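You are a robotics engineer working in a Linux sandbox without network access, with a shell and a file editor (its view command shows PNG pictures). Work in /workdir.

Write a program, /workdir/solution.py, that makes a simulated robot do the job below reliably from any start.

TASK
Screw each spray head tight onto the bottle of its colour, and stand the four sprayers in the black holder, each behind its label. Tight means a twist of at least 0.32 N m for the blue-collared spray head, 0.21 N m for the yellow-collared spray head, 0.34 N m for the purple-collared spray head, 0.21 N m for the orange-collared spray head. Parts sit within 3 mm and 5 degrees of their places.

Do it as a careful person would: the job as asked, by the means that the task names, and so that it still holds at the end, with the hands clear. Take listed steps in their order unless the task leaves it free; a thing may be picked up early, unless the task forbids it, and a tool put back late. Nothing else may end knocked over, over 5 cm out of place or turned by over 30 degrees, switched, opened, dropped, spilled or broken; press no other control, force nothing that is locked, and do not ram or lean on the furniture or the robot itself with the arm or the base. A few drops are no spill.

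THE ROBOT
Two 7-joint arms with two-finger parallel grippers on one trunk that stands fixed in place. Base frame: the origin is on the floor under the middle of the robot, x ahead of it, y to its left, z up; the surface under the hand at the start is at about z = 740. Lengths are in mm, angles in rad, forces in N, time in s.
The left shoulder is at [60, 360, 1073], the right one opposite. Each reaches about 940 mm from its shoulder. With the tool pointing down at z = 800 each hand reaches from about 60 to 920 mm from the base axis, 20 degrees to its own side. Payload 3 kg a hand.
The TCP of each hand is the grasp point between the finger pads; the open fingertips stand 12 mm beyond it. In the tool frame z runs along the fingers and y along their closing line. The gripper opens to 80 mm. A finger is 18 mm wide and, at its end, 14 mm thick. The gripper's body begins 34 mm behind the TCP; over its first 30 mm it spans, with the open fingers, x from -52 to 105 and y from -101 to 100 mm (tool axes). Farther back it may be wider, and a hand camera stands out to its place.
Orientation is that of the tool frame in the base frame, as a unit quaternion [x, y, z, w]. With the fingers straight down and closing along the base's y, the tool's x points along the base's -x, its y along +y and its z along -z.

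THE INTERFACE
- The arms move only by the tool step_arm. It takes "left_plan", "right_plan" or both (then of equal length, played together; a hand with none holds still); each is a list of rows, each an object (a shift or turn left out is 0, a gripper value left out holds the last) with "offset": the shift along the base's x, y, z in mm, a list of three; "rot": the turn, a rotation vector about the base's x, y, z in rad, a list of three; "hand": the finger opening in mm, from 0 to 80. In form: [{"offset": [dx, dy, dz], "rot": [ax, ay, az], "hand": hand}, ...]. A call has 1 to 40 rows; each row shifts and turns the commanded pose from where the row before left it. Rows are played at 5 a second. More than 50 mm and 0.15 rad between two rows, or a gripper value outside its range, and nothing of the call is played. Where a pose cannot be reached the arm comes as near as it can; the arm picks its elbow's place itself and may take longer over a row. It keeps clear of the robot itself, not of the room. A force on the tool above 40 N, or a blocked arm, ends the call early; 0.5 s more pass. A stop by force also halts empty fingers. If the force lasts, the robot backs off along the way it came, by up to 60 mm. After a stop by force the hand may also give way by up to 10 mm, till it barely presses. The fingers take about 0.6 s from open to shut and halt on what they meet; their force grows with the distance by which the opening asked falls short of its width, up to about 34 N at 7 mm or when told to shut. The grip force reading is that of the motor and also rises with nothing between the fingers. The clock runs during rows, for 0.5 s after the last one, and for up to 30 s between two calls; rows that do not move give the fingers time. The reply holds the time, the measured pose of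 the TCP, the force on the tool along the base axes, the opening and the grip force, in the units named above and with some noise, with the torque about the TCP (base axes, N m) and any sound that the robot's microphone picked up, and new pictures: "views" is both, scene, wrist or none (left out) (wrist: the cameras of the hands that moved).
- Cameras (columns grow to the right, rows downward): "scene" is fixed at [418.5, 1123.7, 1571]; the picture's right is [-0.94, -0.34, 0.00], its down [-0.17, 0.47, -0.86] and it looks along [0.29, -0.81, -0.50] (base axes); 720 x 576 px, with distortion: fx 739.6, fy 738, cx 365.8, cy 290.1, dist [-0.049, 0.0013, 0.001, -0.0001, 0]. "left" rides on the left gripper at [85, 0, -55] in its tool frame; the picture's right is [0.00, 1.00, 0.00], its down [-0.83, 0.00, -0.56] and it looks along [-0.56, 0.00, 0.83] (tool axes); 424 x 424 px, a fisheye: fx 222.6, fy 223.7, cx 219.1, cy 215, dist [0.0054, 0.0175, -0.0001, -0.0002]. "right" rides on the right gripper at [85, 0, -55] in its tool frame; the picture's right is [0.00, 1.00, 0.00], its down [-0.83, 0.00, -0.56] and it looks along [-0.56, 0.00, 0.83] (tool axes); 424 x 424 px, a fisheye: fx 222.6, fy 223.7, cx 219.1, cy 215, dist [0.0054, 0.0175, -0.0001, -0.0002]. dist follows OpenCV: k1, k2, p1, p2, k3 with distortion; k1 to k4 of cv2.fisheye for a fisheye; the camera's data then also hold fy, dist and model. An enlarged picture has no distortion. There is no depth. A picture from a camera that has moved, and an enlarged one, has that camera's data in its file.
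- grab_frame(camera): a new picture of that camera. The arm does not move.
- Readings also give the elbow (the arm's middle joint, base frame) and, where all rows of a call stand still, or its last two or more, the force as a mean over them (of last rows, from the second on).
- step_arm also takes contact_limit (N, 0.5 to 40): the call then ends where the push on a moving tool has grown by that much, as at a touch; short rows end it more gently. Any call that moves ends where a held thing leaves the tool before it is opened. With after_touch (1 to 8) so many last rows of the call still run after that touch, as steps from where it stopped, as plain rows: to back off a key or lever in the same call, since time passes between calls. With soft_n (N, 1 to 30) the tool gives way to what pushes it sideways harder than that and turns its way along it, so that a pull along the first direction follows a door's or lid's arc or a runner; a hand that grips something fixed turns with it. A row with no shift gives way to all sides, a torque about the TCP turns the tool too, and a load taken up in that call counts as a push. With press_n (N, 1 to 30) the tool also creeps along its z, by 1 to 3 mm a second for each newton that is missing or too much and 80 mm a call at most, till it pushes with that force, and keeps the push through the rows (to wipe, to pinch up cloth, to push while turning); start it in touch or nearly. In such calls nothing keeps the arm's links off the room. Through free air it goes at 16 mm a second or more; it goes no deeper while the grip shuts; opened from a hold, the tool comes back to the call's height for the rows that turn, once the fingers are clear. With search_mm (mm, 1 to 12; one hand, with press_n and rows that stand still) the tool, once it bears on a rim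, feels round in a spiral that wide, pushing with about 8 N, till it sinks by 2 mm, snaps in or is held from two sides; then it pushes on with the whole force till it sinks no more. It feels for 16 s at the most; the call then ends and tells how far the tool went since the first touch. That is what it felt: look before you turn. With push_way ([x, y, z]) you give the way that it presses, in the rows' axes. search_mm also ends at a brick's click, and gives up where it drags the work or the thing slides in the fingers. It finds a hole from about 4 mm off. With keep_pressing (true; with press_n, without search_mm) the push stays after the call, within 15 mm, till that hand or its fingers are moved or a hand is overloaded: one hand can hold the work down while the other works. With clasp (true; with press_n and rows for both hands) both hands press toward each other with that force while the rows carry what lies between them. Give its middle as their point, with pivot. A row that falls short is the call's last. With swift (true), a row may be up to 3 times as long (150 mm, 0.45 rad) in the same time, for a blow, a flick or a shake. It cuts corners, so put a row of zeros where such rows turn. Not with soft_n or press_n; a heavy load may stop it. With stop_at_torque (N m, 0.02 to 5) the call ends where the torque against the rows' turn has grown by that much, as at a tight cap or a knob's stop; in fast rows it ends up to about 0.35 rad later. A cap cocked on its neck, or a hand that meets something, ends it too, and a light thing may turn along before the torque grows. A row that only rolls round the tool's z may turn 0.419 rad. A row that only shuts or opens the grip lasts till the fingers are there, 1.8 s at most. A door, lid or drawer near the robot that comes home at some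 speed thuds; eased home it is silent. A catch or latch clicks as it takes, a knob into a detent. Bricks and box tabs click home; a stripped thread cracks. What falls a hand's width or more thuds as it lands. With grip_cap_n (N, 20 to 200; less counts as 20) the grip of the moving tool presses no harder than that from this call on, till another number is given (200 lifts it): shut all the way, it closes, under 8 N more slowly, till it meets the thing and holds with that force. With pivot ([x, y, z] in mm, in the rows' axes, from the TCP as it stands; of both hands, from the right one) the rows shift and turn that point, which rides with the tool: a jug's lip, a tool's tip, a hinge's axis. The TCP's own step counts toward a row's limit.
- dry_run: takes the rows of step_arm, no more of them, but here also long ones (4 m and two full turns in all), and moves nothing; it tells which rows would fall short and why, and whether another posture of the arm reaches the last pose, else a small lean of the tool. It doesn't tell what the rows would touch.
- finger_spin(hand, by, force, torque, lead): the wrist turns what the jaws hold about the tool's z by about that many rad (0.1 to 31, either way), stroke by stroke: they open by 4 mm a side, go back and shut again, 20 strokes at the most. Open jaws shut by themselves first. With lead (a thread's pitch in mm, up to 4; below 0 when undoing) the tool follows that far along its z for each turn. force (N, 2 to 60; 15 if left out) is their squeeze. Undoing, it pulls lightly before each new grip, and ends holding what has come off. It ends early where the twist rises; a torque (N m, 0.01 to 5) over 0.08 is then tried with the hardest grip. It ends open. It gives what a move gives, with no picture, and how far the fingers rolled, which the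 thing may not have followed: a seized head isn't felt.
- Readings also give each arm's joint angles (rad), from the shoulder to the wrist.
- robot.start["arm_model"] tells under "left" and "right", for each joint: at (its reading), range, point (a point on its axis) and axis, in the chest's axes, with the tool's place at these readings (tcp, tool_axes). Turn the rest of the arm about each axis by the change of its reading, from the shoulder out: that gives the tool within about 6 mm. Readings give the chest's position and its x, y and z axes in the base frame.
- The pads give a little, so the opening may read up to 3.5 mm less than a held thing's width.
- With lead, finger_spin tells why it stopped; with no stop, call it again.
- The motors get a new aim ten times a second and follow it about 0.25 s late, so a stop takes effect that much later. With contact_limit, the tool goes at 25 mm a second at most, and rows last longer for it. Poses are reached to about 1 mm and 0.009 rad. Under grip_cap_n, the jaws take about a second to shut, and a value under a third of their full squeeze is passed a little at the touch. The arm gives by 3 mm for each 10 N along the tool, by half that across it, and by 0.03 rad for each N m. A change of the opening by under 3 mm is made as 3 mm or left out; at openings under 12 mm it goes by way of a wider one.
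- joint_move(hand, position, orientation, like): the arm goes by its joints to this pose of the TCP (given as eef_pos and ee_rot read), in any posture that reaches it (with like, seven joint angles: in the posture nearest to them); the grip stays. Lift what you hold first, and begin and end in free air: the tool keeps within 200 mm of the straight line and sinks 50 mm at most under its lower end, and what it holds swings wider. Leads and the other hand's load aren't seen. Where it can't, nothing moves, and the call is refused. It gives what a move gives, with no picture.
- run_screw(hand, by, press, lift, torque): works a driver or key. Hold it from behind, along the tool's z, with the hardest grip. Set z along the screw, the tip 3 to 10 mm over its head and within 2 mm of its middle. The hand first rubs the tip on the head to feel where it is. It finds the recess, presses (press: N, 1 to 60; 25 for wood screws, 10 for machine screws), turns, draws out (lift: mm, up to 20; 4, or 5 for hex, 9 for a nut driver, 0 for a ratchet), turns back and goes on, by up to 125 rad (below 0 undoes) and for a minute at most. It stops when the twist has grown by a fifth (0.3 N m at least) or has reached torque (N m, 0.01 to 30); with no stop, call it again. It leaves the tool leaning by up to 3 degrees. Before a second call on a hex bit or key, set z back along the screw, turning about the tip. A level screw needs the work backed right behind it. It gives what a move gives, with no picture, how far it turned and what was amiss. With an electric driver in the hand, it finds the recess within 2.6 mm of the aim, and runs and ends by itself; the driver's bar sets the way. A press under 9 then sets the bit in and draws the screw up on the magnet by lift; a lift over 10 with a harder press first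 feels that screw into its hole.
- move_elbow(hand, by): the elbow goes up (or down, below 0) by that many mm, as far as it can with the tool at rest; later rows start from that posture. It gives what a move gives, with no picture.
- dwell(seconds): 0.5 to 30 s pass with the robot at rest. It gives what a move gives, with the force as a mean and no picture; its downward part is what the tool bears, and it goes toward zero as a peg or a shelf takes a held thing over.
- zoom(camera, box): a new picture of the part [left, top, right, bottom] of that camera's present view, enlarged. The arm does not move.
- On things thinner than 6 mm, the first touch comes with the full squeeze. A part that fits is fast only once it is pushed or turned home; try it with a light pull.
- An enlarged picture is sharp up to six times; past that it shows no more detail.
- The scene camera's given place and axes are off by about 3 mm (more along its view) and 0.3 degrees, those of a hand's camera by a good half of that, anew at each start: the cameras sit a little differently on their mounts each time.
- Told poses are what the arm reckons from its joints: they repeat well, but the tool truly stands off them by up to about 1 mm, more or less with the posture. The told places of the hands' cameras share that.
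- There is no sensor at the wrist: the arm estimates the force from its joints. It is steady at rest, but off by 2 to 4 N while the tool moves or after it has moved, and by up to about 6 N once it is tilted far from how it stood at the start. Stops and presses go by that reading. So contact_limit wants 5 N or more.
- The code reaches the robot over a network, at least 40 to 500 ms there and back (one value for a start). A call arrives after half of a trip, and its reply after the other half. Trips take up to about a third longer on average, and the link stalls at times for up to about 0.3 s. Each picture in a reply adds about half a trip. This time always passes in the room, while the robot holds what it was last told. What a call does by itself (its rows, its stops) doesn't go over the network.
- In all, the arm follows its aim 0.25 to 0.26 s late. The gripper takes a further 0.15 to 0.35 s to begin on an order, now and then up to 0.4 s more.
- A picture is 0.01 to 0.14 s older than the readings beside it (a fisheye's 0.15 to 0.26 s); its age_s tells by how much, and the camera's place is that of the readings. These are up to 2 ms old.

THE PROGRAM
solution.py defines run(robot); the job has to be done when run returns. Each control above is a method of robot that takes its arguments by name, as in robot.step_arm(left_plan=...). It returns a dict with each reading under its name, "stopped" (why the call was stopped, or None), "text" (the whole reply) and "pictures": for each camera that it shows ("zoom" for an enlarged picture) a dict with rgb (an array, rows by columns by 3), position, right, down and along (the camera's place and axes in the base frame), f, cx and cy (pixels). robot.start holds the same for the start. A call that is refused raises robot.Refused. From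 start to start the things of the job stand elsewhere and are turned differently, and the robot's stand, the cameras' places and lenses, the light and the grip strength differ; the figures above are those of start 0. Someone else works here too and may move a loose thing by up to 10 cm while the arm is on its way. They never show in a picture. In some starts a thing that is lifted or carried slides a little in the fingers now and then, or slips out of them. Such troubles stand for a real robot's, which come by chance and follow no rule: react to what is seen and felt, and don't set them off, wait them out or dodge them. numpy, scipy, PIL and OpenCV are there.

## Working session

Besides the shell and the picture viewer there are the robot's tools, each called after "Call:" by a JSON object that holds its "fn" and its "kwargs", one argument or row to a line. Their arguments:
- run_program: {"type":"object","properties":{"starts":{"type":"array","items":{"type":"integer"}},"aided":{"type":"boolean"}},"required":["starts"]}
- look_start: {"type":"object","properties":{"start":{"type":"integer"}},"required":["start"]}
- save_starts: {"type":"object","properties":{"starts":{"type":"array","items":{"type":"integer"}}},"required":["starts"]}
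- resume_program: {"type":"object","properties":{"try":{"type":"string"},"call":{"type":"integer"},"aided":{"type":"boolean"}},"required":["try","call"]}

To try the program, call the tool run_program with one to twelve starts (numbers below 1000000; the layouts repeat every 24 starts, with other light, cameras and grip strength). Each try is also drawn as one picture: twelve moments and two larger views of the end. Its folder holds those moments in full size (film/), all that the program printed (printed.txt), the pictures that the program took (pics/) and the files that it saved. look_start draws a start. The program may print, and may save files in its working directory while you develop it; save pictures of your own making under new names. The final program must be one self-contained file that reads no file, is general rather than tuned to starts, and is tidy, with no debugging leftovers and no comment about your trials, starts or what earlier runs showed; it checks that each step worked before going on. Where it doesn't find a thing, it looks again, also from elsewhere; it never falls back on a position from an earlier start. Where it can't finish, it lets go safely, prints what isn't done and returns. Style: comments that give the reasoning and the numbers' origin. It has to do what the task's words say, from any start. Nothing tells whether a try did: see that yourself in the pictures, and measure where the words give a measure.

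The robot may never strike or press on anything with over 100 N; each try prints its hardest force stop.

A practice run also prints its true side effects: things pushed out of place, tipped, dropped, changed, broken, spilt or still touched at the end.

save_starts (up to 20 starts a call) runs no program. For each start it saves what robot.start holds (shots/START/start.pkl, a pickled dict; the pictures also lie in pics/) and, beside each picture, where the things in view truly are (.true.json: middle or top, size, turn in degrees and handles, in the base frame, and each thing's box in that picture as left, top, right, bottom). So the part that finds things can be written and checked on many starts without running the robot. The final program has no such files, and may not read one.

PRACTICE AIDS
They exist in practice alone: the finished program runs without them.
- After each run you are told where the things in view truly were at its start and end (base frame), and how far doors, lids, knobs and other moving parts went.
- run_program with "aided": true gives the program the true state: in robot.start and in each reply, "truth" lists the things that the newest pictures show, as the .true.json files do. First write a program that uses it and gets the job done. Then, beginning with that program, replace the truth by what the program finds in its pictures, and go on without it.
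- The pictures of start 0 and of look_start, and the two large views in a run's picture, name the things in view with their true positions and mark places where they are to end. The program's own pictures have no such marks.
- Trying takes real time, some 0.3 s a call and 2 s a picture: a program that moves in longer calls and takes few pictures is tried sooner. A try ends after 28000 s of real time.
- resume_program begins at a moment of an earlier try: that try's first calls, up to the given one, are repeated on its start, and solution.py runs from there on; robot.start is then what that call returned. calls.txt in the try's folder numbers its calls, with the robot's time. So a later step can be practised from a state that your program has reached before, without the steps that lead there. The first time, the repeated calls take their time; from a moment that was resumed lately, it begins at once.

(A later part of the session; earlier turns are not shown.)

Call:
{"fn": "run_program", "kwargs": {
  "starts": [156,157,158,159,160,161,162,163,164,165,166,167]
}}

```text
start 156: the program ran to its end; ended at 1330 s after 649 calls; force stops 0; side effects: none; picture: runs/050_start156/film.png
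truly, at the start (base frame, mm): blue bottle middle [605.0, -6.0, 809.0], turned -176.0 degrees; yellow bottle middle [527.0, -214.0, 811.0], turned -109.0 degrees; purple bottle middle [836.0, -39.0, 809.0], turned -74.0 degrees; orange bottle middle [476.0, 8.0, 811.0], turned -94.0 degrees; blue-collared spray head middle [732.0, -579.0, 764.0], turned 146.0 degrees; yellow-collared spray head middle [503.0, -585.0, 839.0], turned -90.0 degrees; purple-collared spray head middle [573.0, -585.0, 839.0], turned -90.0 degrees; orange-collared spray head middle [643.0, -585.0, 839.0], turned -90.0 degrees; yellow trigger middle [503.0, -557.0, 885.0], turned to -0.0 degrees (shut 0.0, open 20.0); purple trigger middle [573.0, -557.0, 885.0], turned to -0.0 degrees (shut 0.0, open 20.0); orange trigger middle [643.0, -557.0, 885.0], turned to -0.0 degrees (shut 0.0, open 20.0)
truly, at the end (base frame, mm): blue bottle middle [668.0, -137.0, 813.0], turned 68.0 degrees; yellow bottle middle [668.0, -238.0, 815.0], turned 42.0 degrees; purple bottle middle [667.0, -339.0, 813.0], turned 47.0 degrees; orange bottle middle [668.0, -439.0, 815.0], turned 59.0 degrees; blue-collared spray head middle [685.0, -138.0, 843.0], turned 180.0 degrees; yellow-collared spray head middle [685.0, -238.0, 846.0], turned -180.0 degrees; purple-collared spray head middle [684.0, -339.0, 843.0], turned -180.0 degrees; orange-collared spray head middle [685.0, -439.0, 846.0], turned 179.0 degrees; orange trigger middle [713.0, -439.0, 892.0], turned to -0.0 degrees (shut 0.0, open 20.0); blue trigger middle [713.0, -138.0, 889.0], turned to -0.0 degrees (shut 0.0, open 20.0); yellow trigger middle [714.0, -238.0, 892.0], turned to -0.0 degrees (shut 0.0, open 20.0); purple trigger middle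 [713.0, -339.0, 889.0], turned to -0.0 degrees (shut 0.0, open 20.0)
truly, parts that move: yellow trigger turns from 0 (shut) to 20 (open) degrees: -0 at the start, -0 to -0 on the way, -0 at the end; purple trigger turns from 0 (shut) to 20 (open) degrees: -0 at the start, -0 to -0 on the way, -0 at the end; orange trigger turns from 0 (shut) to 20 (open) degrees: -0 at the start, -0 to -0 on the way, -0 at the end; blue trigger turns from 0 (shut) to 20 (open) degrees: -0 at the start, -0 to -0 on the way, -0 at the end

start 157: the program ran to its end; ended at 1165 s after 701 calls; force stops 0; side effects: none; picture: runs/050_start157/film.png
truly, at the start (base frame, mm): blue bottle middle [715.0, 295.0, 809.0], turned -81.0 degrees; yellow bottle middle [605.0, 177.0, 811.0], turned -102.0 degrees; purple bottle middle [861.0, 273.0, 809.0], turned -117.0 degrees; orange bottle middle [545.0, 290.0, 811.0], turned -93.0 degrees; blue-collared spray head middle [813.0, -285.0, 839.0], turned -90.0 degrees; yellow-collared spray head middle [603.0, -285.0, 839.0], turned -90.0 degrees; purple-collared spray head middle [673.0, -285.0, 839.0], turned -90.0 degrees; orange-collared spray head middle [743.0, -285.0, 839.0], turned -90.0 degrees; yellow trigger middle [603.0, -257.0, 885.0], turned to -0.0 degrees (shut 0.0, open 20.0); purple trigger middle [673.0, -257.0, 885.0], turned to -0.0 degrees (shut 0.0, open 20.0); orange trigger middle [743.0, -257.0, 885.0], turned to -0.0 degrees (shut 0.0, open 20.0); blue trigger middle [813.0, -257.0, 885.0], turned to -0.0 degrees (shut 0.0, open 20.0)
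truly, at the end (base frame, mm): blue bottle middle [768.0, 163.0, 813.0], turned -103.0 degrees; yellow bottle middle [768.0, 62.0, 815.0], turned -120.0 degrees; purple bottle middle [768.0, -37.0, 813.0], turned -178.0 degrees; orange bottle middle [768.0, -137.0, 815.0], turned -120.0 degrees; blue-collared spray head middle [786.0, 163.0, 843.0], turned -180.0 degrees; yellow-collared spray head middle [785.0, 62.0, 846.0], turned -180.0 degrees; purple-collared spray head middle [785.0, -37.0, 843.0], turned -180.0 degrees; orange-collared spray head middle [786.0, -138.0, 846.0], turned 180.0 degrees; orange trigger middle [814.0, -138.0, 892.0], turned to -0.0 degrees (shut 0.0, open 20.0); blue trigger middle [814.0, 163.0, 889.0], turned to -0.0 degrees (shut 0.0, open 20.0); yellow trigger middle [814.0, 62.0, 892.0], turned to -0.0 degrees (shut 0.0, open 20.0); purple trigger middle [813.0, -37.0, 889.0], turned to -0.0 degrees (shut 0.0, open 20.0)
truly, parts that move: yellow trigger turns from 0 (shut) to 20 (open) degrees: -0 at the start, -0 to -0 on the way, -0 at the end; purple trigger turns from 0 (shut) to 20 (open) degrees: -0 at the start, -0 to -0 on the way, -0 at the end; orange trigger turns from 0 (shut) to 20 (open) degrees: -0 at the start, -0 to -0 on the way, -0 at the end; blue trigger turns from 0 (shut) to 20 (open) degrees: -0 at the start, -0 to -0 on the way, -0 at the end

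start 158: the program ran to its end; ended at 1214 s after 697 calls; force stops 0; side effects: none; picture: runs/050_start158/film.png
truly, at the start (base frame, mm): blue bottle middle [696.0, 286.0, 809.0], turned -88.0 degrees; yellow bottle middle [580.0, 156.0, 811.0], turned 77.0 degrees; purple bottle middle [869.0, 248.0, 809.0], turned -58.0 degrees; orange bottle middle [587.0, 296.0, 811.0], turned -71.0 degrees; blue-collared spray head middle [813.0, -285.0, 839.0], turned -90.0 degrees; yellow-collared spray head middle [603.0, -285.0, 839.0], turned -90.0 degrees; purple-collared spray head middle [673.0, -285.0, 839.0], turned -90.0 degrees; orange-collared spray head middle [743.0, -285.0, 839.0], turned -90.0 degrees; yellow trigger middle [603.0, -257.0, 885.0], turned to -0.0 degrees (shut 0.0, open 20.0); purple trigger middle [673.0, -257.0, 885.0], turned to -0.0 degrees (shut 0.0, open 20.0); orange trigger middle [743.0, -257.0, 885.0], turned to -0.0 degrees (shut 0.0, open 20.0); blue trigger middle [813.0, -257.0, 885.0], turned to -0.0 degrees (shut 0.0, open 20.0)
truly, at the end (base frame, mm): blue bottle middle [767.0, 163.0, 813.0], turned -137.0 degrees; yellow bottle middle [768.0, 64.0, 815.0], turned 62.0 degrees; purple bottle middle [768.0, -37.0, 813.0], turned -93.0 degrees; orange bottle middle [768.0, -137.0, 815.0], turned -101.0 degrees; blue-collared spray head middle [785.0, 163.0, 843.0], turned -180.0 degrees; yellow-collared spray head middle [785.0, 64.0, 846.0], turned -179.0 degrees; purple-collared spray head middle [785.0, -37.0, 843.0], turned -179.0 degrees; orange-collared spray head middle [785.0, -137.0, 846.0], turned 180.0 degrees; orange trigger middle [813.0, -138.0, 892.0], turned to -0.0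 degrees (shut 0.0, open 20.0); blue trigger middle [813.0, 163.0, 889.0], turned to -0.0 degrees (shut 0.0, open 20.0); yellow trigger middle [814.0, 64.0, 892.0], turned to -0.0 degrees (shut 0.0, open 20.0); purple trigger middle [813.0, -37.0, 889.0], turned to -0.0 degrees (shut 0.0, open 20.0)
truly, parts that move: yellow trigger turns from 0 (shut) to 20 (open) degrees: -0 at the start, -0 to -0 on the way, -0 at the end; purple trigger turns from 0 (shut) to 20 (open) degrees: -0 at the start, -0 to -0 on the way, -0 at the end; orange trigger turns from 0 (shut) to 20 (open) degrees: -0 at the start, -0 to -0 on the way, -0 at the end; blue trigger turns from 0 (shut) to 20 (open) degrees: -0 at the start, -0 to -0 on the way, -0 at the end

start 159: the program ran to its end; ended at 1187 s after 709 calls; force stops 0; side effects: none; picture: runs/050_start159/film.png
truly, at the start (base frame, mm): blue bottle middle [701.0, 296.0, 809.0], turned -90.0 degrees; yellow bottle middle [633.0, 68.0, 811.0], turned -87.0 degrees; purple bottle middle [932.0, 145.0, 809.0], turned -16.0 degrees; orange bottle middle [573.0, 300.0, 811.0], turned -117.0 degrees; blue-collared spray head middle [813.0, -285.0, 839.0], turned -90.0 degrees; yellow-collared spray head middle [603.0, -285.0, 839.0], turned -90.0 degrees; purple-collared spray head middle [673.0, -285.0, 839.0], turned -90.0 degrees; orange-collared spray head middle [743.0, -285.0, 839.0], turned -90.0 degrees; yellow trigger middle [603.0, -257.0, 885.0], turned to -0.0 degrees (shut 0.0, open 20.0); purple trigger middle [673.0, -257.0, 885.0], turned to -0.0 degrees (shut 0.0, open 20.0); orange trigger middle [743.0, -257.0, 885.0], turned to -0.0 degrees (shut 0.0, open 20.0); blue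 trigger middle [813.0, -257.0, 885.0], turned to -0.0 degrees (shut 0.0, open 20.0)
truly, at the end (base frame, mm): blue bottle middle [768.0, 164.0, 813.0], turned -114.0 degrees; yellow bottle middle [768.0, 62.0, 815.0], turned -91.0 degrees; purple bottle middle [768.0, -37.0, 813.0], turned -140.0 degrees; orange bottle middle [767.0, -137.0, 815.0], turned -163.0 degrees; blue-collared spray head middle [785.0, 163.0, 843.0], turned 180.0 degrees; yellow-collared spray head middle [785.0, 62.0, 846.0], turned -180.0 degrees; purple-collared spray head middle [785.0, -37.0, 843.0], turned -180.0 degrees; orange-collared spray head middle [784.0, -137.0, 846.0], turned 179.0 degrees; orange trigger middle [813.0, -138.0, 892.0], turned to -0.0 degrees (shut 0.0, open 20.0); blue trigger middle [814.0, 163.0, 889.0], turned to -0.0 degrees (shut 0.0, open 20.0); yellow trigger middle [814.0, 62.0, 892.0], turned to -0.0 degrees (shut 0.0, open 20.0); purple trigger middle [814.0, -37.0, 889.0], turned to -0.0 degrees (shut 0.0, open 20.0)
truly, parts that move: yellow trigger turns from 0 (shut) to 20 (open) degrees: -0 at the start, -0 to -0 on the way, -0 at the end; purple trigger turns from 0 (shut) to 20 (open) degrees: -0 at the start, -0 to -0 on the way, -0 at the end; orange trigger turns from 0 (shut) to 20 (open) degrees: -0 at the start, -0 to -0 on the way, -0 at the end; blue trigger turns from 0 (shut) to 20 (open) degrees: -0 at the start, -0 to -0 on the way, -0 at the end

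start 160: the program ran to its end; ended at 1108 s after 663 calls; force stops 0; side effects: none; picture: runs/050_start160/film.png
truly, at the start (base frame, mm): blue bottle middle [715.0, 297.0, 809.0], turned -96.0 degrees; yellow bottle middle [581.0, 135.0, 811.0], turned -92.0 degrees; purple bottle middle [888.0, 287.0, 809.0], turned -64.0 degrees; orange bottle middle [545.0, 283.0, 811.0], turned 91.0 degrees; blue-collared spray head middle [813.0, -285.0, 839.0], turned -90.0 degrees; yellow-collared spray head middle [603.0, -285.0, 839.0], turned -90.0 degrees; purple-collared spray head middle [673.0, -285.0, 839.0], turned -90.0 degrees; orange-collared spray head middle [743.0, -285.0, 839.0], turned -90.0 degrees; yellow trigger middle [603.0, -257.0, 885.0], turned to -0.0 degrees (shut 0.0, open 20.0); purple trigger middle [673.0, -257.0, 885.0], turned to -0.0 degrees (shut 0.0, open 20.0); orange trigger middle [743.0, -257.0, 885.0], turned to -0.0 degrees (shut 0.0, open 20.0); blue trigger middle [813.0, -257.0, 885.0], turned to -0.0 degrees (shut 0.0, open 20.0)
truly, at the end (base frame, mm): blue bottle middle [768.0, 164.0, 813.0], turned -136.0 degrees; yellow bottle middle [768.0, 63.0, 815.0], turned -108.0 degrees; purple bottle middle [767.0, -36.0, 813.0], turned -123.0 degrees; orange bottle middle [768.0, -137.0, 815.0], turned 62.0 degrees; blue-collared spray head middle [785.0, 164.0, 843.0], turned 179.0 degrees; yellow-collared spray head middle [785.0, 63.0, 846.0], turned -179.0 degrees; purple-collared spray head middle [784.0, -36.0, 843.0], turned -179.0 degrees; orange-collared spray head middle [785.0, -137.0, 846.0], turned 179.0 degrees; orange trigger middle [813.0, -138.0, 892.0], turned to -0.0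 degrees (shut 0.0, open 20.0); blue trigger middle [813.0, 163.0, 889.0], turned to -0.0 degrees (shut 0.0, open 20.0); yellow trigger middle [814.0, 63.0, 892.0], turned to -0.0 degrees (shut 0.0, open 20.0); purple trigger middle [813.0, -35.0, 889.0], turned to -0.0 degrees (shut 0.0, open 20.0)
truly, parts that move: yellow trigger turns from 0 (shut) to 20 (open) degrees: -0 at the start, -0 to -0 on the way, -0 at the end; purple trigger turns from 0 (shut) to 20 (open) degrees: -0 at the start, -0 to -0 on the way, -0 at the end; orange trigger turns from 0 (shut) to 20 (open) degrees: -0 at the start, -0 to -0 on the way, -0 at the end; blue trigger turns from 0 (shut) to 20 (open) degrees: -0 at the start, -0 to -0 on the way, -0 at the end

start 161: the program ran to its end; ended at 1487 s after 801 calls; force stops 0; side effects: none; picture: runs/050_start161/film.png
truly, at the start (base frame, mm): blue bottle middle [706.0, 341.0, 809.0], turned -89.0 degrees; yellow bottle middle [568.0, 79.0, 811.0], turned 40.0 degrees; purple bottle middle [933.0, 265.0, 809.0], turned -64.0 degrees; orange bottle middle [547.0, 309.0, 811.0], turned 159.0 degrees; blue-collared spray head middle [813.0, -235.0, 839.0], turned -90.0 degrees; yellow-collared spray head middle [603.0, -235.0, 839.0], turned -90.0 degrees; purple-collared spray head middle [673.0, -235.0, 839.0], turned -90.0 degrees; orange-collared spray head middle [743.0, -235.0, 839.0], turned -90.0 degrees; yellow trigger middle [603.0, -207.0, 885.0], turned to -0.0 degrees (shut 0.0, open 20.0); purple trigger middle [673.0, -207.0, 885.0], turned to -0.0 degrees (shut 0.0, open 20.0); orange trigger middle [743.0, -207.0, 885.0], turned to -0.0 degrees (shut 0.0, open 20.0); blue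 trigger middle [813.0, -207.0, 885.0], turned to -0.0 degrees (shut 0.0, open 20.0)
truly, at the end (base frame, mm): blue bottle middle [768.0, 214.0, 813.0], turned -131.0 degrees; yellow bottle middle [769.0, 113.0, 815.0], turned 119.0 degrees; purple bottle middle [768.0, 13.0, 813.0], turned -143.0 degrees; orange bottle middle [767.0, -88.0, 815.0], turned 119.0 degrees; blue-collared spray head middle [785.0, 214.0, 843.0], turned 180.0 degrees; yellow-collared spray head middle [786.0, 114.0, 846.0], turned -179.0 degrees; purple-collared spray head middle [785.0, 14.0, 843.0], turned -179.0 degrees; orange-collared spray head middle [785.0, -88.0, 846.0], turned 179.0 degrees; orange trigger middle [813.0, -88.0, 892.0], turned to -0.0 degrees (shut 0.0, open 20.0); blue trigger middle [814.0, 214.0, 889.0], turned to -0.0 degrees (shut 0.0, open 20.0); yellow trigger middle [814.0, 114.0, 892.0], turned to -0.0 degrees (shut 0.0, open 20.0); purple trigger middle [813.0, 14.0, 889.0], turned to -0.0 degrees (shut 0.0, open 20.0)
truly, parts that move: yellow trigger turns from 0 (shut) to 20 (open) degrees: -0 at the start, -0 to -0 on the way, -0 at the end; purple trigger turns from 0 (shut) to 20 (open) degrees: -0 at the start, -0 to -0 on the way, -0 at the end; orange trigger turns from 0 (shut) to 20 (open) degrees: -0 at the start, -0 to -0 on the way, -0 at the end; blue trigger turns from 0 (shut) to 20 (open) degrees: -0 at the start, -0 to -0 on the way, -0 at the end
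Looking again: the yellow head slipped out of the right hand
Looking again: the yellow bottle is not where it was

start 162: the program ran to its end; ended at 1171 s after 680 calls; force stops 0; side effects: none; picture: runs/050_start162/film.png
truly, at the start (base frame, mm): blue bottle middle [714.0, 296.0, 809.0], turned -87.0 degrees; yellow bottle middle [595.0, 174.0, 811.0], turned 26.0 degrees; purple bottle middle [890.0, 298.0, 809.0], turned -91.0 degrees; orange bottle middle [541.0, 310.0, 811.0], turned -91.0 degrees; blue-collared spray head middle [813.0, -285.0, 839.0], turned -90.0 degrees; yellow-collared spray head middle [603.0, -285.0, 839.0], turned -90.0 degrees; purple-collared spray head middle [673.0, -285.0, 839.0], turned -90.0 degrees; orange-collared spray head middle [743.0, -285.0, 839.0], turned -90.0 degrees; yellow trigger middle [603.0, -257.0, 885.0], turned to -0.0 degrees (shut 0.0, open 20.0); purple trigger middle [673.0, -257.0, 885.0], turned to -0.0 degrees (shut 0.0, open 20.0); orange trigger middle [743.0, -257.0, 885.0], turned to -0.0 degrees (shut 0.0, open 20.0); blue trigger middle [813.0, -257.0, 885.0], turned to -0.0 degrees (shut 0.0, open 20.0)
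truly, at the end (base frame, mm): blue bottle middle [767.0, 163.0, 813.0], turned -135.0 degrees; yellow bottle middle [769.0, 63.0, 815.0], turned -2.0 degrees; purple bottle middle [768.0, -37.0, 813.0], turned -137.0 degrees; orange bottle middle [768.0, -139.0, 815.0], turned -115.0 degrees; blue-collared spray head middle [784.0, 163.0, 843.0], turned 180.0 degrees; yellow-collared spray head middle [786.0, 63.0, 846.0], turned -179.0 degrees; purple-collared spray head middle [785.0, -36.0, 843.0], turned -180.0 degrees; orange-collared spray head middle [785.0, -139.0, 846.0], turned 180.0 degrees; orange trigger middle [814.0, -139.0, 892.0], turned to -0.0 degrees (shut 0.0, open 20.0); blue trigger middle [812.0, 163.0, 889.0], turned to -0.0 degrees (shut 0.0, open 20.0); yellow trigger middle [814.0, 64.0, 892.0], turned to -0.0 degrees (shut 0.0, open 20.0); purple trigger middle [813.0, -36.0, 889.0], turned to -0.0 degrees (shut 0.0, open 20.0)
truly, parts that move: yellow trigger turns from 0 (shut) to 20 (open) degrees: -0 at the start, -0 to -0 on the way, -0 at the end; purple trigger turns from 0 (shut) to 20 (open) degrees: -0 at the start, -0 to -0 on the way, -0 at the end; orange trigger turns from 0 (shut) to 20 (open) degrees: -0 at the start, -0 to -0 on the way, -0 at the end; blue trigger turns from 0 (shut) to 20 (open) degrees: -0 at the start, -0 to -0 on the way, -0 at the end

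start 163: the program ran to its end; ended at 1232 s after 696 calls; force stops 0; side effects: none; picture: runs/050_start163/film.png
truly, at the start (base frame, mm): blue bottle middle [697.0, 295.0, 809.0], turned -90.0 degrees; yellow bottle middle [548.0, 61.0, 811.0], turned 150.0 degrees; purple bottle middle [869.0, 219.0, 809.0], turned -67.0 degrees; orange bottle middle [540.0, 190.0, 811.0], turned -108.0 degrees; blue-collared spray head middle [813.0, -285.0, 839.0], turned -90.0 degrees; yellow-collared spray head middle [603.0, -285.0, 839.0], turned -90.0 degrees; purple-collared spray head middle [673.0, -285.0, 839.0], turned -90.0 degrees; orange-collared spray head middle [743.0, -285.0, 839.0], turned -90.0 degrees; yellow trigger middle [603.0, -257.0, 885.0], turned to -0.0 degrees (shut 0.0, open 20.0); purple trigger middle [673.0, -257.0, 885.0], turned to -0.0 degrees (shut 0.0, open 20.0); orange trigger middle [743.0, -257.0, 885.0], turned to -0.0 degrees (shut 0.0, open 20.0); blue trigger middle [813.0, -257.0, 885.0], turned to -0.0 degrees (shut 0.0, open 20.0); lane divider middle [648.0, -575.0, 775.0], turned -90.0 degrees
truly, at the end (base frame, mm): blue bottle middle [768.0, 162.0, 813.0], turned -112.0 degrees; yellow bottle middle [768.0, 63.0, 815.0], turned 130.0 degrees; purple bottle middle [768.0, -36.0, 813.0], turned -105.0 degrees; orange bottle middle [767.0, -138.0, 815.0], turned -116.0 degrees; blue-collared spray head middle [785.0, 162.0, 843.0], turned -180.0 degrees; yellow-collared spray head middle [785.0, 63.0, 846.0], turned -179.0 degrees; purple-collared spray head middle [785.0, -36.0, 843.0], turned -180.0 degrees; orange-collared spray head middle [784.0, -138.0, 846.0], turned 179.0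 degrees; orange trigger middle [813.0, -139.0, 892.0], turned to -0.0 degrees (shut 0.0, open 20.0); blue trigger middle [813.0, 162.0, 889.0], turned to -0.0 degrees (shut 0.0, open 20.0); yellow trigger middle [814.0, 64.0, 892.0], turned to -0.0 degrees (shut 0.0, open 20.0); purple trigger middle [813.0, -36.0, 889.0], turned to -0.0 degrees (shut 0.0, open 20.0)
truly, parts that move: yellow trigger turns from 0 (shut) to 20 (open) degrees: -0 at the start, -0 to -0 on the way, -0 at the end; purple trigger turns from 0 (shut) to 20 (open) degrees: -0 at the start, -0 to -0 on the way, -0 at the end; orange trigger turns from 0 (shut) to 20 (open) degrees: -0 at the start, -0 to -0 on the way, -0 at the end; blue trigger turns from 0 (shut) to 20 (open) degrees: -0 at the start, -0 to -0 on the way, -0 at the end
Looking again: the yellow bottle is not where it was

start 164: the program ran to its end; ended at 1130 s after 683 calls; force stops 0; side effects: none; picture: runs/050_start164/film.png
truly, at the start (base frame, mm): blue bottle middle [690.0, 310.0, 809.0], turned -96.0 degrees; yellow bottle middle [595.0, 179.0, 811.0], turned -124.0 degrees; purple bottle middle [901.0, 309.0, 809.0], turned -77.0 degrees; orange bottle middle [573.0, 324.0, 811.0], turned 14.0 degrees; blue-collared spray head middle [813.0, -285.0, 839.0], turned -90.0 degrees; yellow-collared spray head middle [603.0, -285.0, 839.0], turned -90.0 degrees; purple-collared spray head middle [673.0, -285.0, 839.0], turned -90.0 degrees; orange-collared spray head middle [743.0, -285.0, 839.0], turned -90.0 degrees; yellow trigger middle [603.0, -257.0, 885.0], turned to -0.0 degrees (shut 0.0, open 20.0); purple trigger middle [673.0, -257.0, 885.0], turned to -0.0 degrees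 (shut 0.0, open 20.0); orange trigger middle [743.0, -257.0, 885.0], turned to -0.0 degrees (shut 0.0, open 20.0); blue trigger middle [813.0, -257.0, 885.0], turned to -0.0 degrees (shut 0.0, open 20.0)
truly, at the end (base frame, mm): blue bottle middle [768.0, 163.0, 813.0], turned -134.0 degrees; yellow bottle middle [768.0, 63.0, 815.0], turned -153.0 degrees; purple bottle middle [768.0, -36.0, 813.0], turned -128.0 degrees; orange bottle middle [769.0, -138.0, 815.0], turned -19.0 degrees; blue-collared spray head middle [785.0, 163.0, 843.0], turned -180.0 degrees; yellow-collared spray head middle [785.0, 63.0, 846.0], turned -179.0 degrees; purple-collared spray head middle [785.0, -36.0, 843.0], turned -179.0 degrees; orange-collared spray head middle [786.0, -138.0, 846.0], turned 180.0 degrees; orange trigger middle [815.0, -138.0, 892.0], turned to -0.0 degrees (shut 0.0, open 20.0); blue trigger middle [814.0, 163.0, 889.0], turned to -0.0 degrees (shut 0.0, open 20.0); yellow trigger middle [813.0, 64.0, 892.0], turned to -0.0 degrees (shut 0.0, open 20.0); purple trigger middle [813.0, -36.0, 889.0], turned to -0.0 degrees (shut 0.0, open 20.0)
truly, parts that move: yellow trigger turns from 0 (shut) to 20 (open) degrees: -0 at the start, -0 to -0 on the way, -0 at the end; purple trigger turns from 0 (shut) to 20 (open) degrees: -0 at the start, -0 to -0 on the way, -0 at the end; orange trigger turns from 0 (shut) to 20 (open) degrees: -0 at the start, -0 to -0 on the way, -0 at the end; blue trigger turns from 0 (shut) to 20 (open) degrees: -0 at the start, -0 to -0 on the way, -0 at the end

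start 165: the program ran to its end; ended at 1427 s after 772 calls; force stops 0; side effects: none; picture: runs/050_start165/film.png
truly, at the start (base frame, mm): blue bottle middle [706.0, 297.0, 809.0], turned -87.0 degrees; yellow bottle middle [548.0, 164.0, 811.0], turned -119.0 degrees; purple bottle middle [904.0, 252.0, 809.0], turned -89.0 degrees; orange bottle middle [543.0, 298.0, 811.0], turned -64.0 degrees; blue-collared spray head middle [813.0, -285.0, 839.0], turned -90.0 degrees; yellow-collared spray head middle [571.0, -266.0, 771.0], turned 17.0 degrees; purple-collared spray head middle [673.0, -285.0, 839.0], turned -90.0 degrees; orange-collared spray head middle [743.0, -285.0, 839.0], turned -90.0 degrees; purple trigger middle [673.0, -257.0, 885.0], turned to -0.0 degrees (shut 0.0, open 20.0); orange trigger middle [743.0, -257.0, 885.0], turned to -0.0 degrees (shut 0.0, open 20.0); blue trigger middle [813.0, -257.0, 885.0], turned to -0.0 degrees (shut 0.0, open 20.0); yellow trigger middle [558.0, -317.0, 757.0], turned to -0.0 degrees (shut 0.0, open 20.0)
truly, at the end (base frame, mm): blue bottle middle [768.0, 163.0, 813.0], turned -134.0 degrees; yellow bottle middle [768.0, 63.0, 815.0], turned -58.0 degrees; purple bottle middle [769.0, -37.0, 813.0], turned -165.0 degrees; orange bottle middle [768.0, -137.0, 815.0], turned -92.0 degrees; blue-collared spray head middle [785.0, 163.0, 843.0], turned -180.0 degrees; yellow-collared spray head middle [785.0, 63.0, 846.0], turned -180.0 degrees; purple-collared spray head middle [786.0, -37.0, 843.0], turned -179.0 degrees; orange-collared spray head middle [785.0, -138.0, 846.0], turned 179.0 degrees; orange trigger middle [813.0, -138.0, 892.0], turned to -0.0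 degrees (shut 0.0, open 20.0); blue trigger middle [814.0, 163.0, 889.0], turned to -0.0 degrees (shut 0.0, open 20.0); yellow trigger middle [814.0, 63.0, 892.0], turned to -0.0 degrees (shut 0.0, open 20.0); purple trigger middle [814.0, -36.0, 889.0], turned to -0.0 degrees (shut 0.0, open 20.0)
truly, parts that move: purple trigger turns from 0 (shut) to 20 (open) degrees: -0 at the start, -0 to -0 on the way, -0 at the end; orange trigger turns from 0 (shut) to 20 (open) degrees: -0 at the start, -0 to -0 on the way, -0 at the end; blue trigger turns from 0 (shut) to 20 (open) degrees: -0 at the start, -0 to -0 on the way, -0 at the end; yellow trigger turns from 0 (shut) to 20 (open) degrees: -0 at the start, -0 to -0 on the way, -0 at the end
Looking again: the orange head slipped out of the right hand
Looking again: the orange head slipped out of the right hand

start 166: the program ran to its end; ended at 1219 s after 657 calls; force stops 0; side effects: none; picture: runs/050_start166/film.png
truly, at the start (base frame, mm): blue bottle middle [711.0, 388.0, 809.0], turned -86.0 degrees; yellow bottle middle [558.0, 224.0, 811.0], turned -101.0 degrees; purple bottle middle [908.0, 261.0, 809.0], turned -136.0 degrees; orange bottle middle [596.0, 343.0, 811.0], turned -78.0 degrees; blue-collared spray head middle [813.0, -185.0, 839.0], turned -90.0 degrees; yellow-collared spray head middle [603.0, -185.0, 839.0], turned -90.0 degrees; purple-collared spray head middle [673.0, -185.0, 839.0], turned -90.0 degrees; orange-collared spray head middle [743.0, -185.0, 839.0], turned -90.0 degrees; yellow trigger middle [603.0, -157.0, 885.0], turned to -0.0 degrees (shut 0.0, open 20.0); purple trigger middle [673.0, -157.0, 885.0], turned to -0.0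 degrees (shut 0.0, open 20.0); orange trigger middle [743.0, -157.0, 885.0], turned to -0.0 degrees (shut 0.0, open 20.0); blue trigger middle [813.0, -157.0, 885.0], turned to -0.0 degrees (shut 0.0, open 20.0); lane divider middle [648.0, -475.0, 775.0], turned -90.0 degrees
truly, at the end (base frame, mm): blue bottle middle [767.0, 263.0, 813.0], turned -120.0 degrees; yellow bottle middle [769.0, 163.0, 815.0], turned -126.0 degrees; purple bottle middle [768.0, 63.0, 813.0], turned 121.0 degrees; orange bottle middle [769.0, -38.0, 815.0], turned -116.0 degrees; blue-collared spray head middle [784.0, 263.0, 843.0], turned 179.0 degrees; yellow-collared spray head middle [786.0, 163.0, 846.0], turned -179.0 degrees; purple-collared spray head middle [785.0, 63.0, 843.0], turned 180.0 degrees; orange-collared spray head middle [786.0, -38.0, 846.0], turned -179.0 degrees; orange trigger middle [814.0, -38.0, 892.0], turned to -0.0 degrees (shut 0.0, open 20.0); blue trigger middle [813.0, 263.0, 889.0], turned to -0.0 degrees (shut 0.0, open 20.0); yellow trigger middle [815.0, 163.0, 892.0], turned to -0.0 degrees (shut 0.0, open 20.0); purple trigger middle [813.0, 63.0, 889.0], turned to -0.0 degrees (shut 0.0, open 20.0)
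truly, parts that move: yellow trigger turns from 0 (shut) to 20 (open) degrees: -0 at the start, -0 to -0 on the way, -0 at the end; purple trigger turns from 0 (shut) to 20 (open) degrees: -0 at the start, -0 to -0 on the way, -0 at the end; orange trigger turns from 0 (shut) to 20 (open) degrees: -0 at the start, -0 to -0 on the way, -0 at the end; blue trigger turns from 0 (shut) to 20 (open) degrees: -0 at the start, -0 to -0 on the way, -0 at the end

start 167: the program ran to its end; ended at 1224 s after 721 calls; force stops 0; side effects: none; picture: runs/050_start167/film.png
truly, at the start (base frame, mm): blue bottle middle [707.0, 384.0, 809.0], turned 176.0 degrees; yellow bottle middle [641.0, 268.0, 811.0], turned -107.0 degrees; purple bottle middle [837.0, 394.0, 809.0], turned -91.0 degrees; orange bottle middle [579.0, 383.0, 811.0], turned -97.0 degrees; blue-collared spray head middle [813.0, -185.0, 839.0], turned -90.0 degrees; yellow-collared spray head middle [603.0, -185.0, 839.0], turned -90.0 degrees; purple-collared spray head middle [673.0, -185.0, 839.0], turned -90.0 degrees; orange-collared spray head middle [743.0, -185.0, 839.0], turned -90.0 degrees; yellow trigger middle [603.0, -157.0, 885.0], turned to -0.0 degrees (shut 0.0, open 20.0); purple trigger middle [673.0, -157.0, 885.0], turned to -0.0 degrees (shut 0.0, open 20.0); orange trigger middle [743.0, -157.0, 885.0], turned to -0.0 degrees (shut 0.0, open 20.0); blue trigger middle [813.0, -157.0, 885.0], turned to -0.0 degrees (shut 0.0, open 20.0)
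truly, at the end (base frame, mm): blue bottle middle [768.0, 262.0, 813.0], turned 132.0 degrees; yellow bottle middle [768.0, 162.0, 815.0], turned -139.0 degrees; purple bottle middle [769.0, 65.0, 813.0], turned -122.0 degrees; orange bottle middle [768.0, -37.0, 815.0], turned -136.0 degrees; blue-collared spray head middle [785.0, 262.0, 843.0], turned 180.0 degrees; yellow-collared spray head middle [785.0, 162.0, 846.0], turned -179.0 degrees; purple-collared spray head middle [786.0, 65.0, 843.0], turned -180.0 degrees; orange-collared spray head middle [785.0, -37.0, 846.0], turned -180.0 degrees; orange trigger middle [814.0, -37.0, 892.0], turned to -0.0 degrees (shut 0.0, open 20.0); blue trigger middle [813.0, 262.0, 889.0], turned to -0.0 degrees (shut 0.0, open 20.0); yellow trigger middle [814.0, 163.0, 892.0], turned to -0.0 degrees (shut 0.0, open 20.0); purple trigger middle [814.0, 65.0, 889.0], turned to -0.0 degrees (shut 0.0, open 20.0)
truly, parts that move: yellow trigger turns from 0 (shut) to 20 (open) degrees: -0 at the start, -0 to -0 on the way, -0 at the end; purple trigger turns from 0 (shut) to 20 (open) degrees: -0 at the start, -0 to -0 on the way, -0 at the end; orange trigger turns from 0 (shut) to 20 (open) degrees: -0 at the start, -0 to -0 on the way, -0 at the end; blue trigger turns from 0 (shut) to 20 (open) degrees: -0 at the start, -0 to -0 on the way, -0 at the end
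```

```bash
cd /workdir && cmp solution.py dev/final_050.py && wc -l solution.py && head -60 solution.py
```

```text
2224 solution.py
"""Screw four spray heads onto their bottles and stand the sprayers in the holder.

For each colour: the bottle is set on a free spot in front of the holder; the head is taken from
the rack (or picked up where it lies) and its tube is fed into the bottle; the right hand runs the
thread down; the left hand holds the bottle while the right one tightens; and the sprayer is stood
in the cup behind its label. Things are found by fitting the outlines of their shapes to the
pictures, and every step is checked by sight or by feel. After a mishap the robot looks over the
bench again and goes on from what it finds.
"""

import itertools
from collections import Counter, namedtuple
from contextlib import contextmanager, suppress
from functools import lru_cache

import cv2
import numpy as np
from scipy.spatial import ConvexHull
from scipy.spatial.transform import Rotation

DEG = np.pi / 180
TABLE = 740.0  # height of the table top, from the robot's description
HANDS = ("left", "right")
OTHER = {"left": "right", "right": "left"}
OUTWARD = {"left": 1, "right": -1}  # along y
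TIGHT = {"blue": 0.32, "yellow": 0.21, "purple": 0.34, "orange": 0.21}  # N m, from the task
COLOURS = tuple(TIGHT)
RANDOM = np.random.default_rng(0)


class Trouble(Exception):
    """A step did not work out; the caller looks again and tries anew."""


class NoWay(Trouble):
    """A hand has not moved, for want of a clear way."""


# ---------------------------------------------------------------------------------------------
# Poses: 4 x 4 matrices, in mm and rad
# ---------------------------------------------------------------------------------------------

def motion(twist):
    """The pose (or stack of poses) that is given by a shift and a rotation vector."""
    twist = np.asarray(twist, float)
    pose = np.zeros(twist.shape[:-1] + (4, 4))
    turned = Rotation.from_rotvec(twist[..., 3:].reshape(-1, 3)).as_matrix()
    pose[..., :3, :3] = turned.reshape(twist.shape[:-1] + (3, 3))
    pose[..., :3, 3] = twist[..., :3]
    pose[..., 3, 3] = 1
    return pose


def shift(x=0.0, y=0.0, z=0.0):
    return motion([x, y, z, 0, 0, 0])


def turn(x=0.0, y=0.0, z=0.0):
    return motion([0, 0, 0, x, y, z])
```

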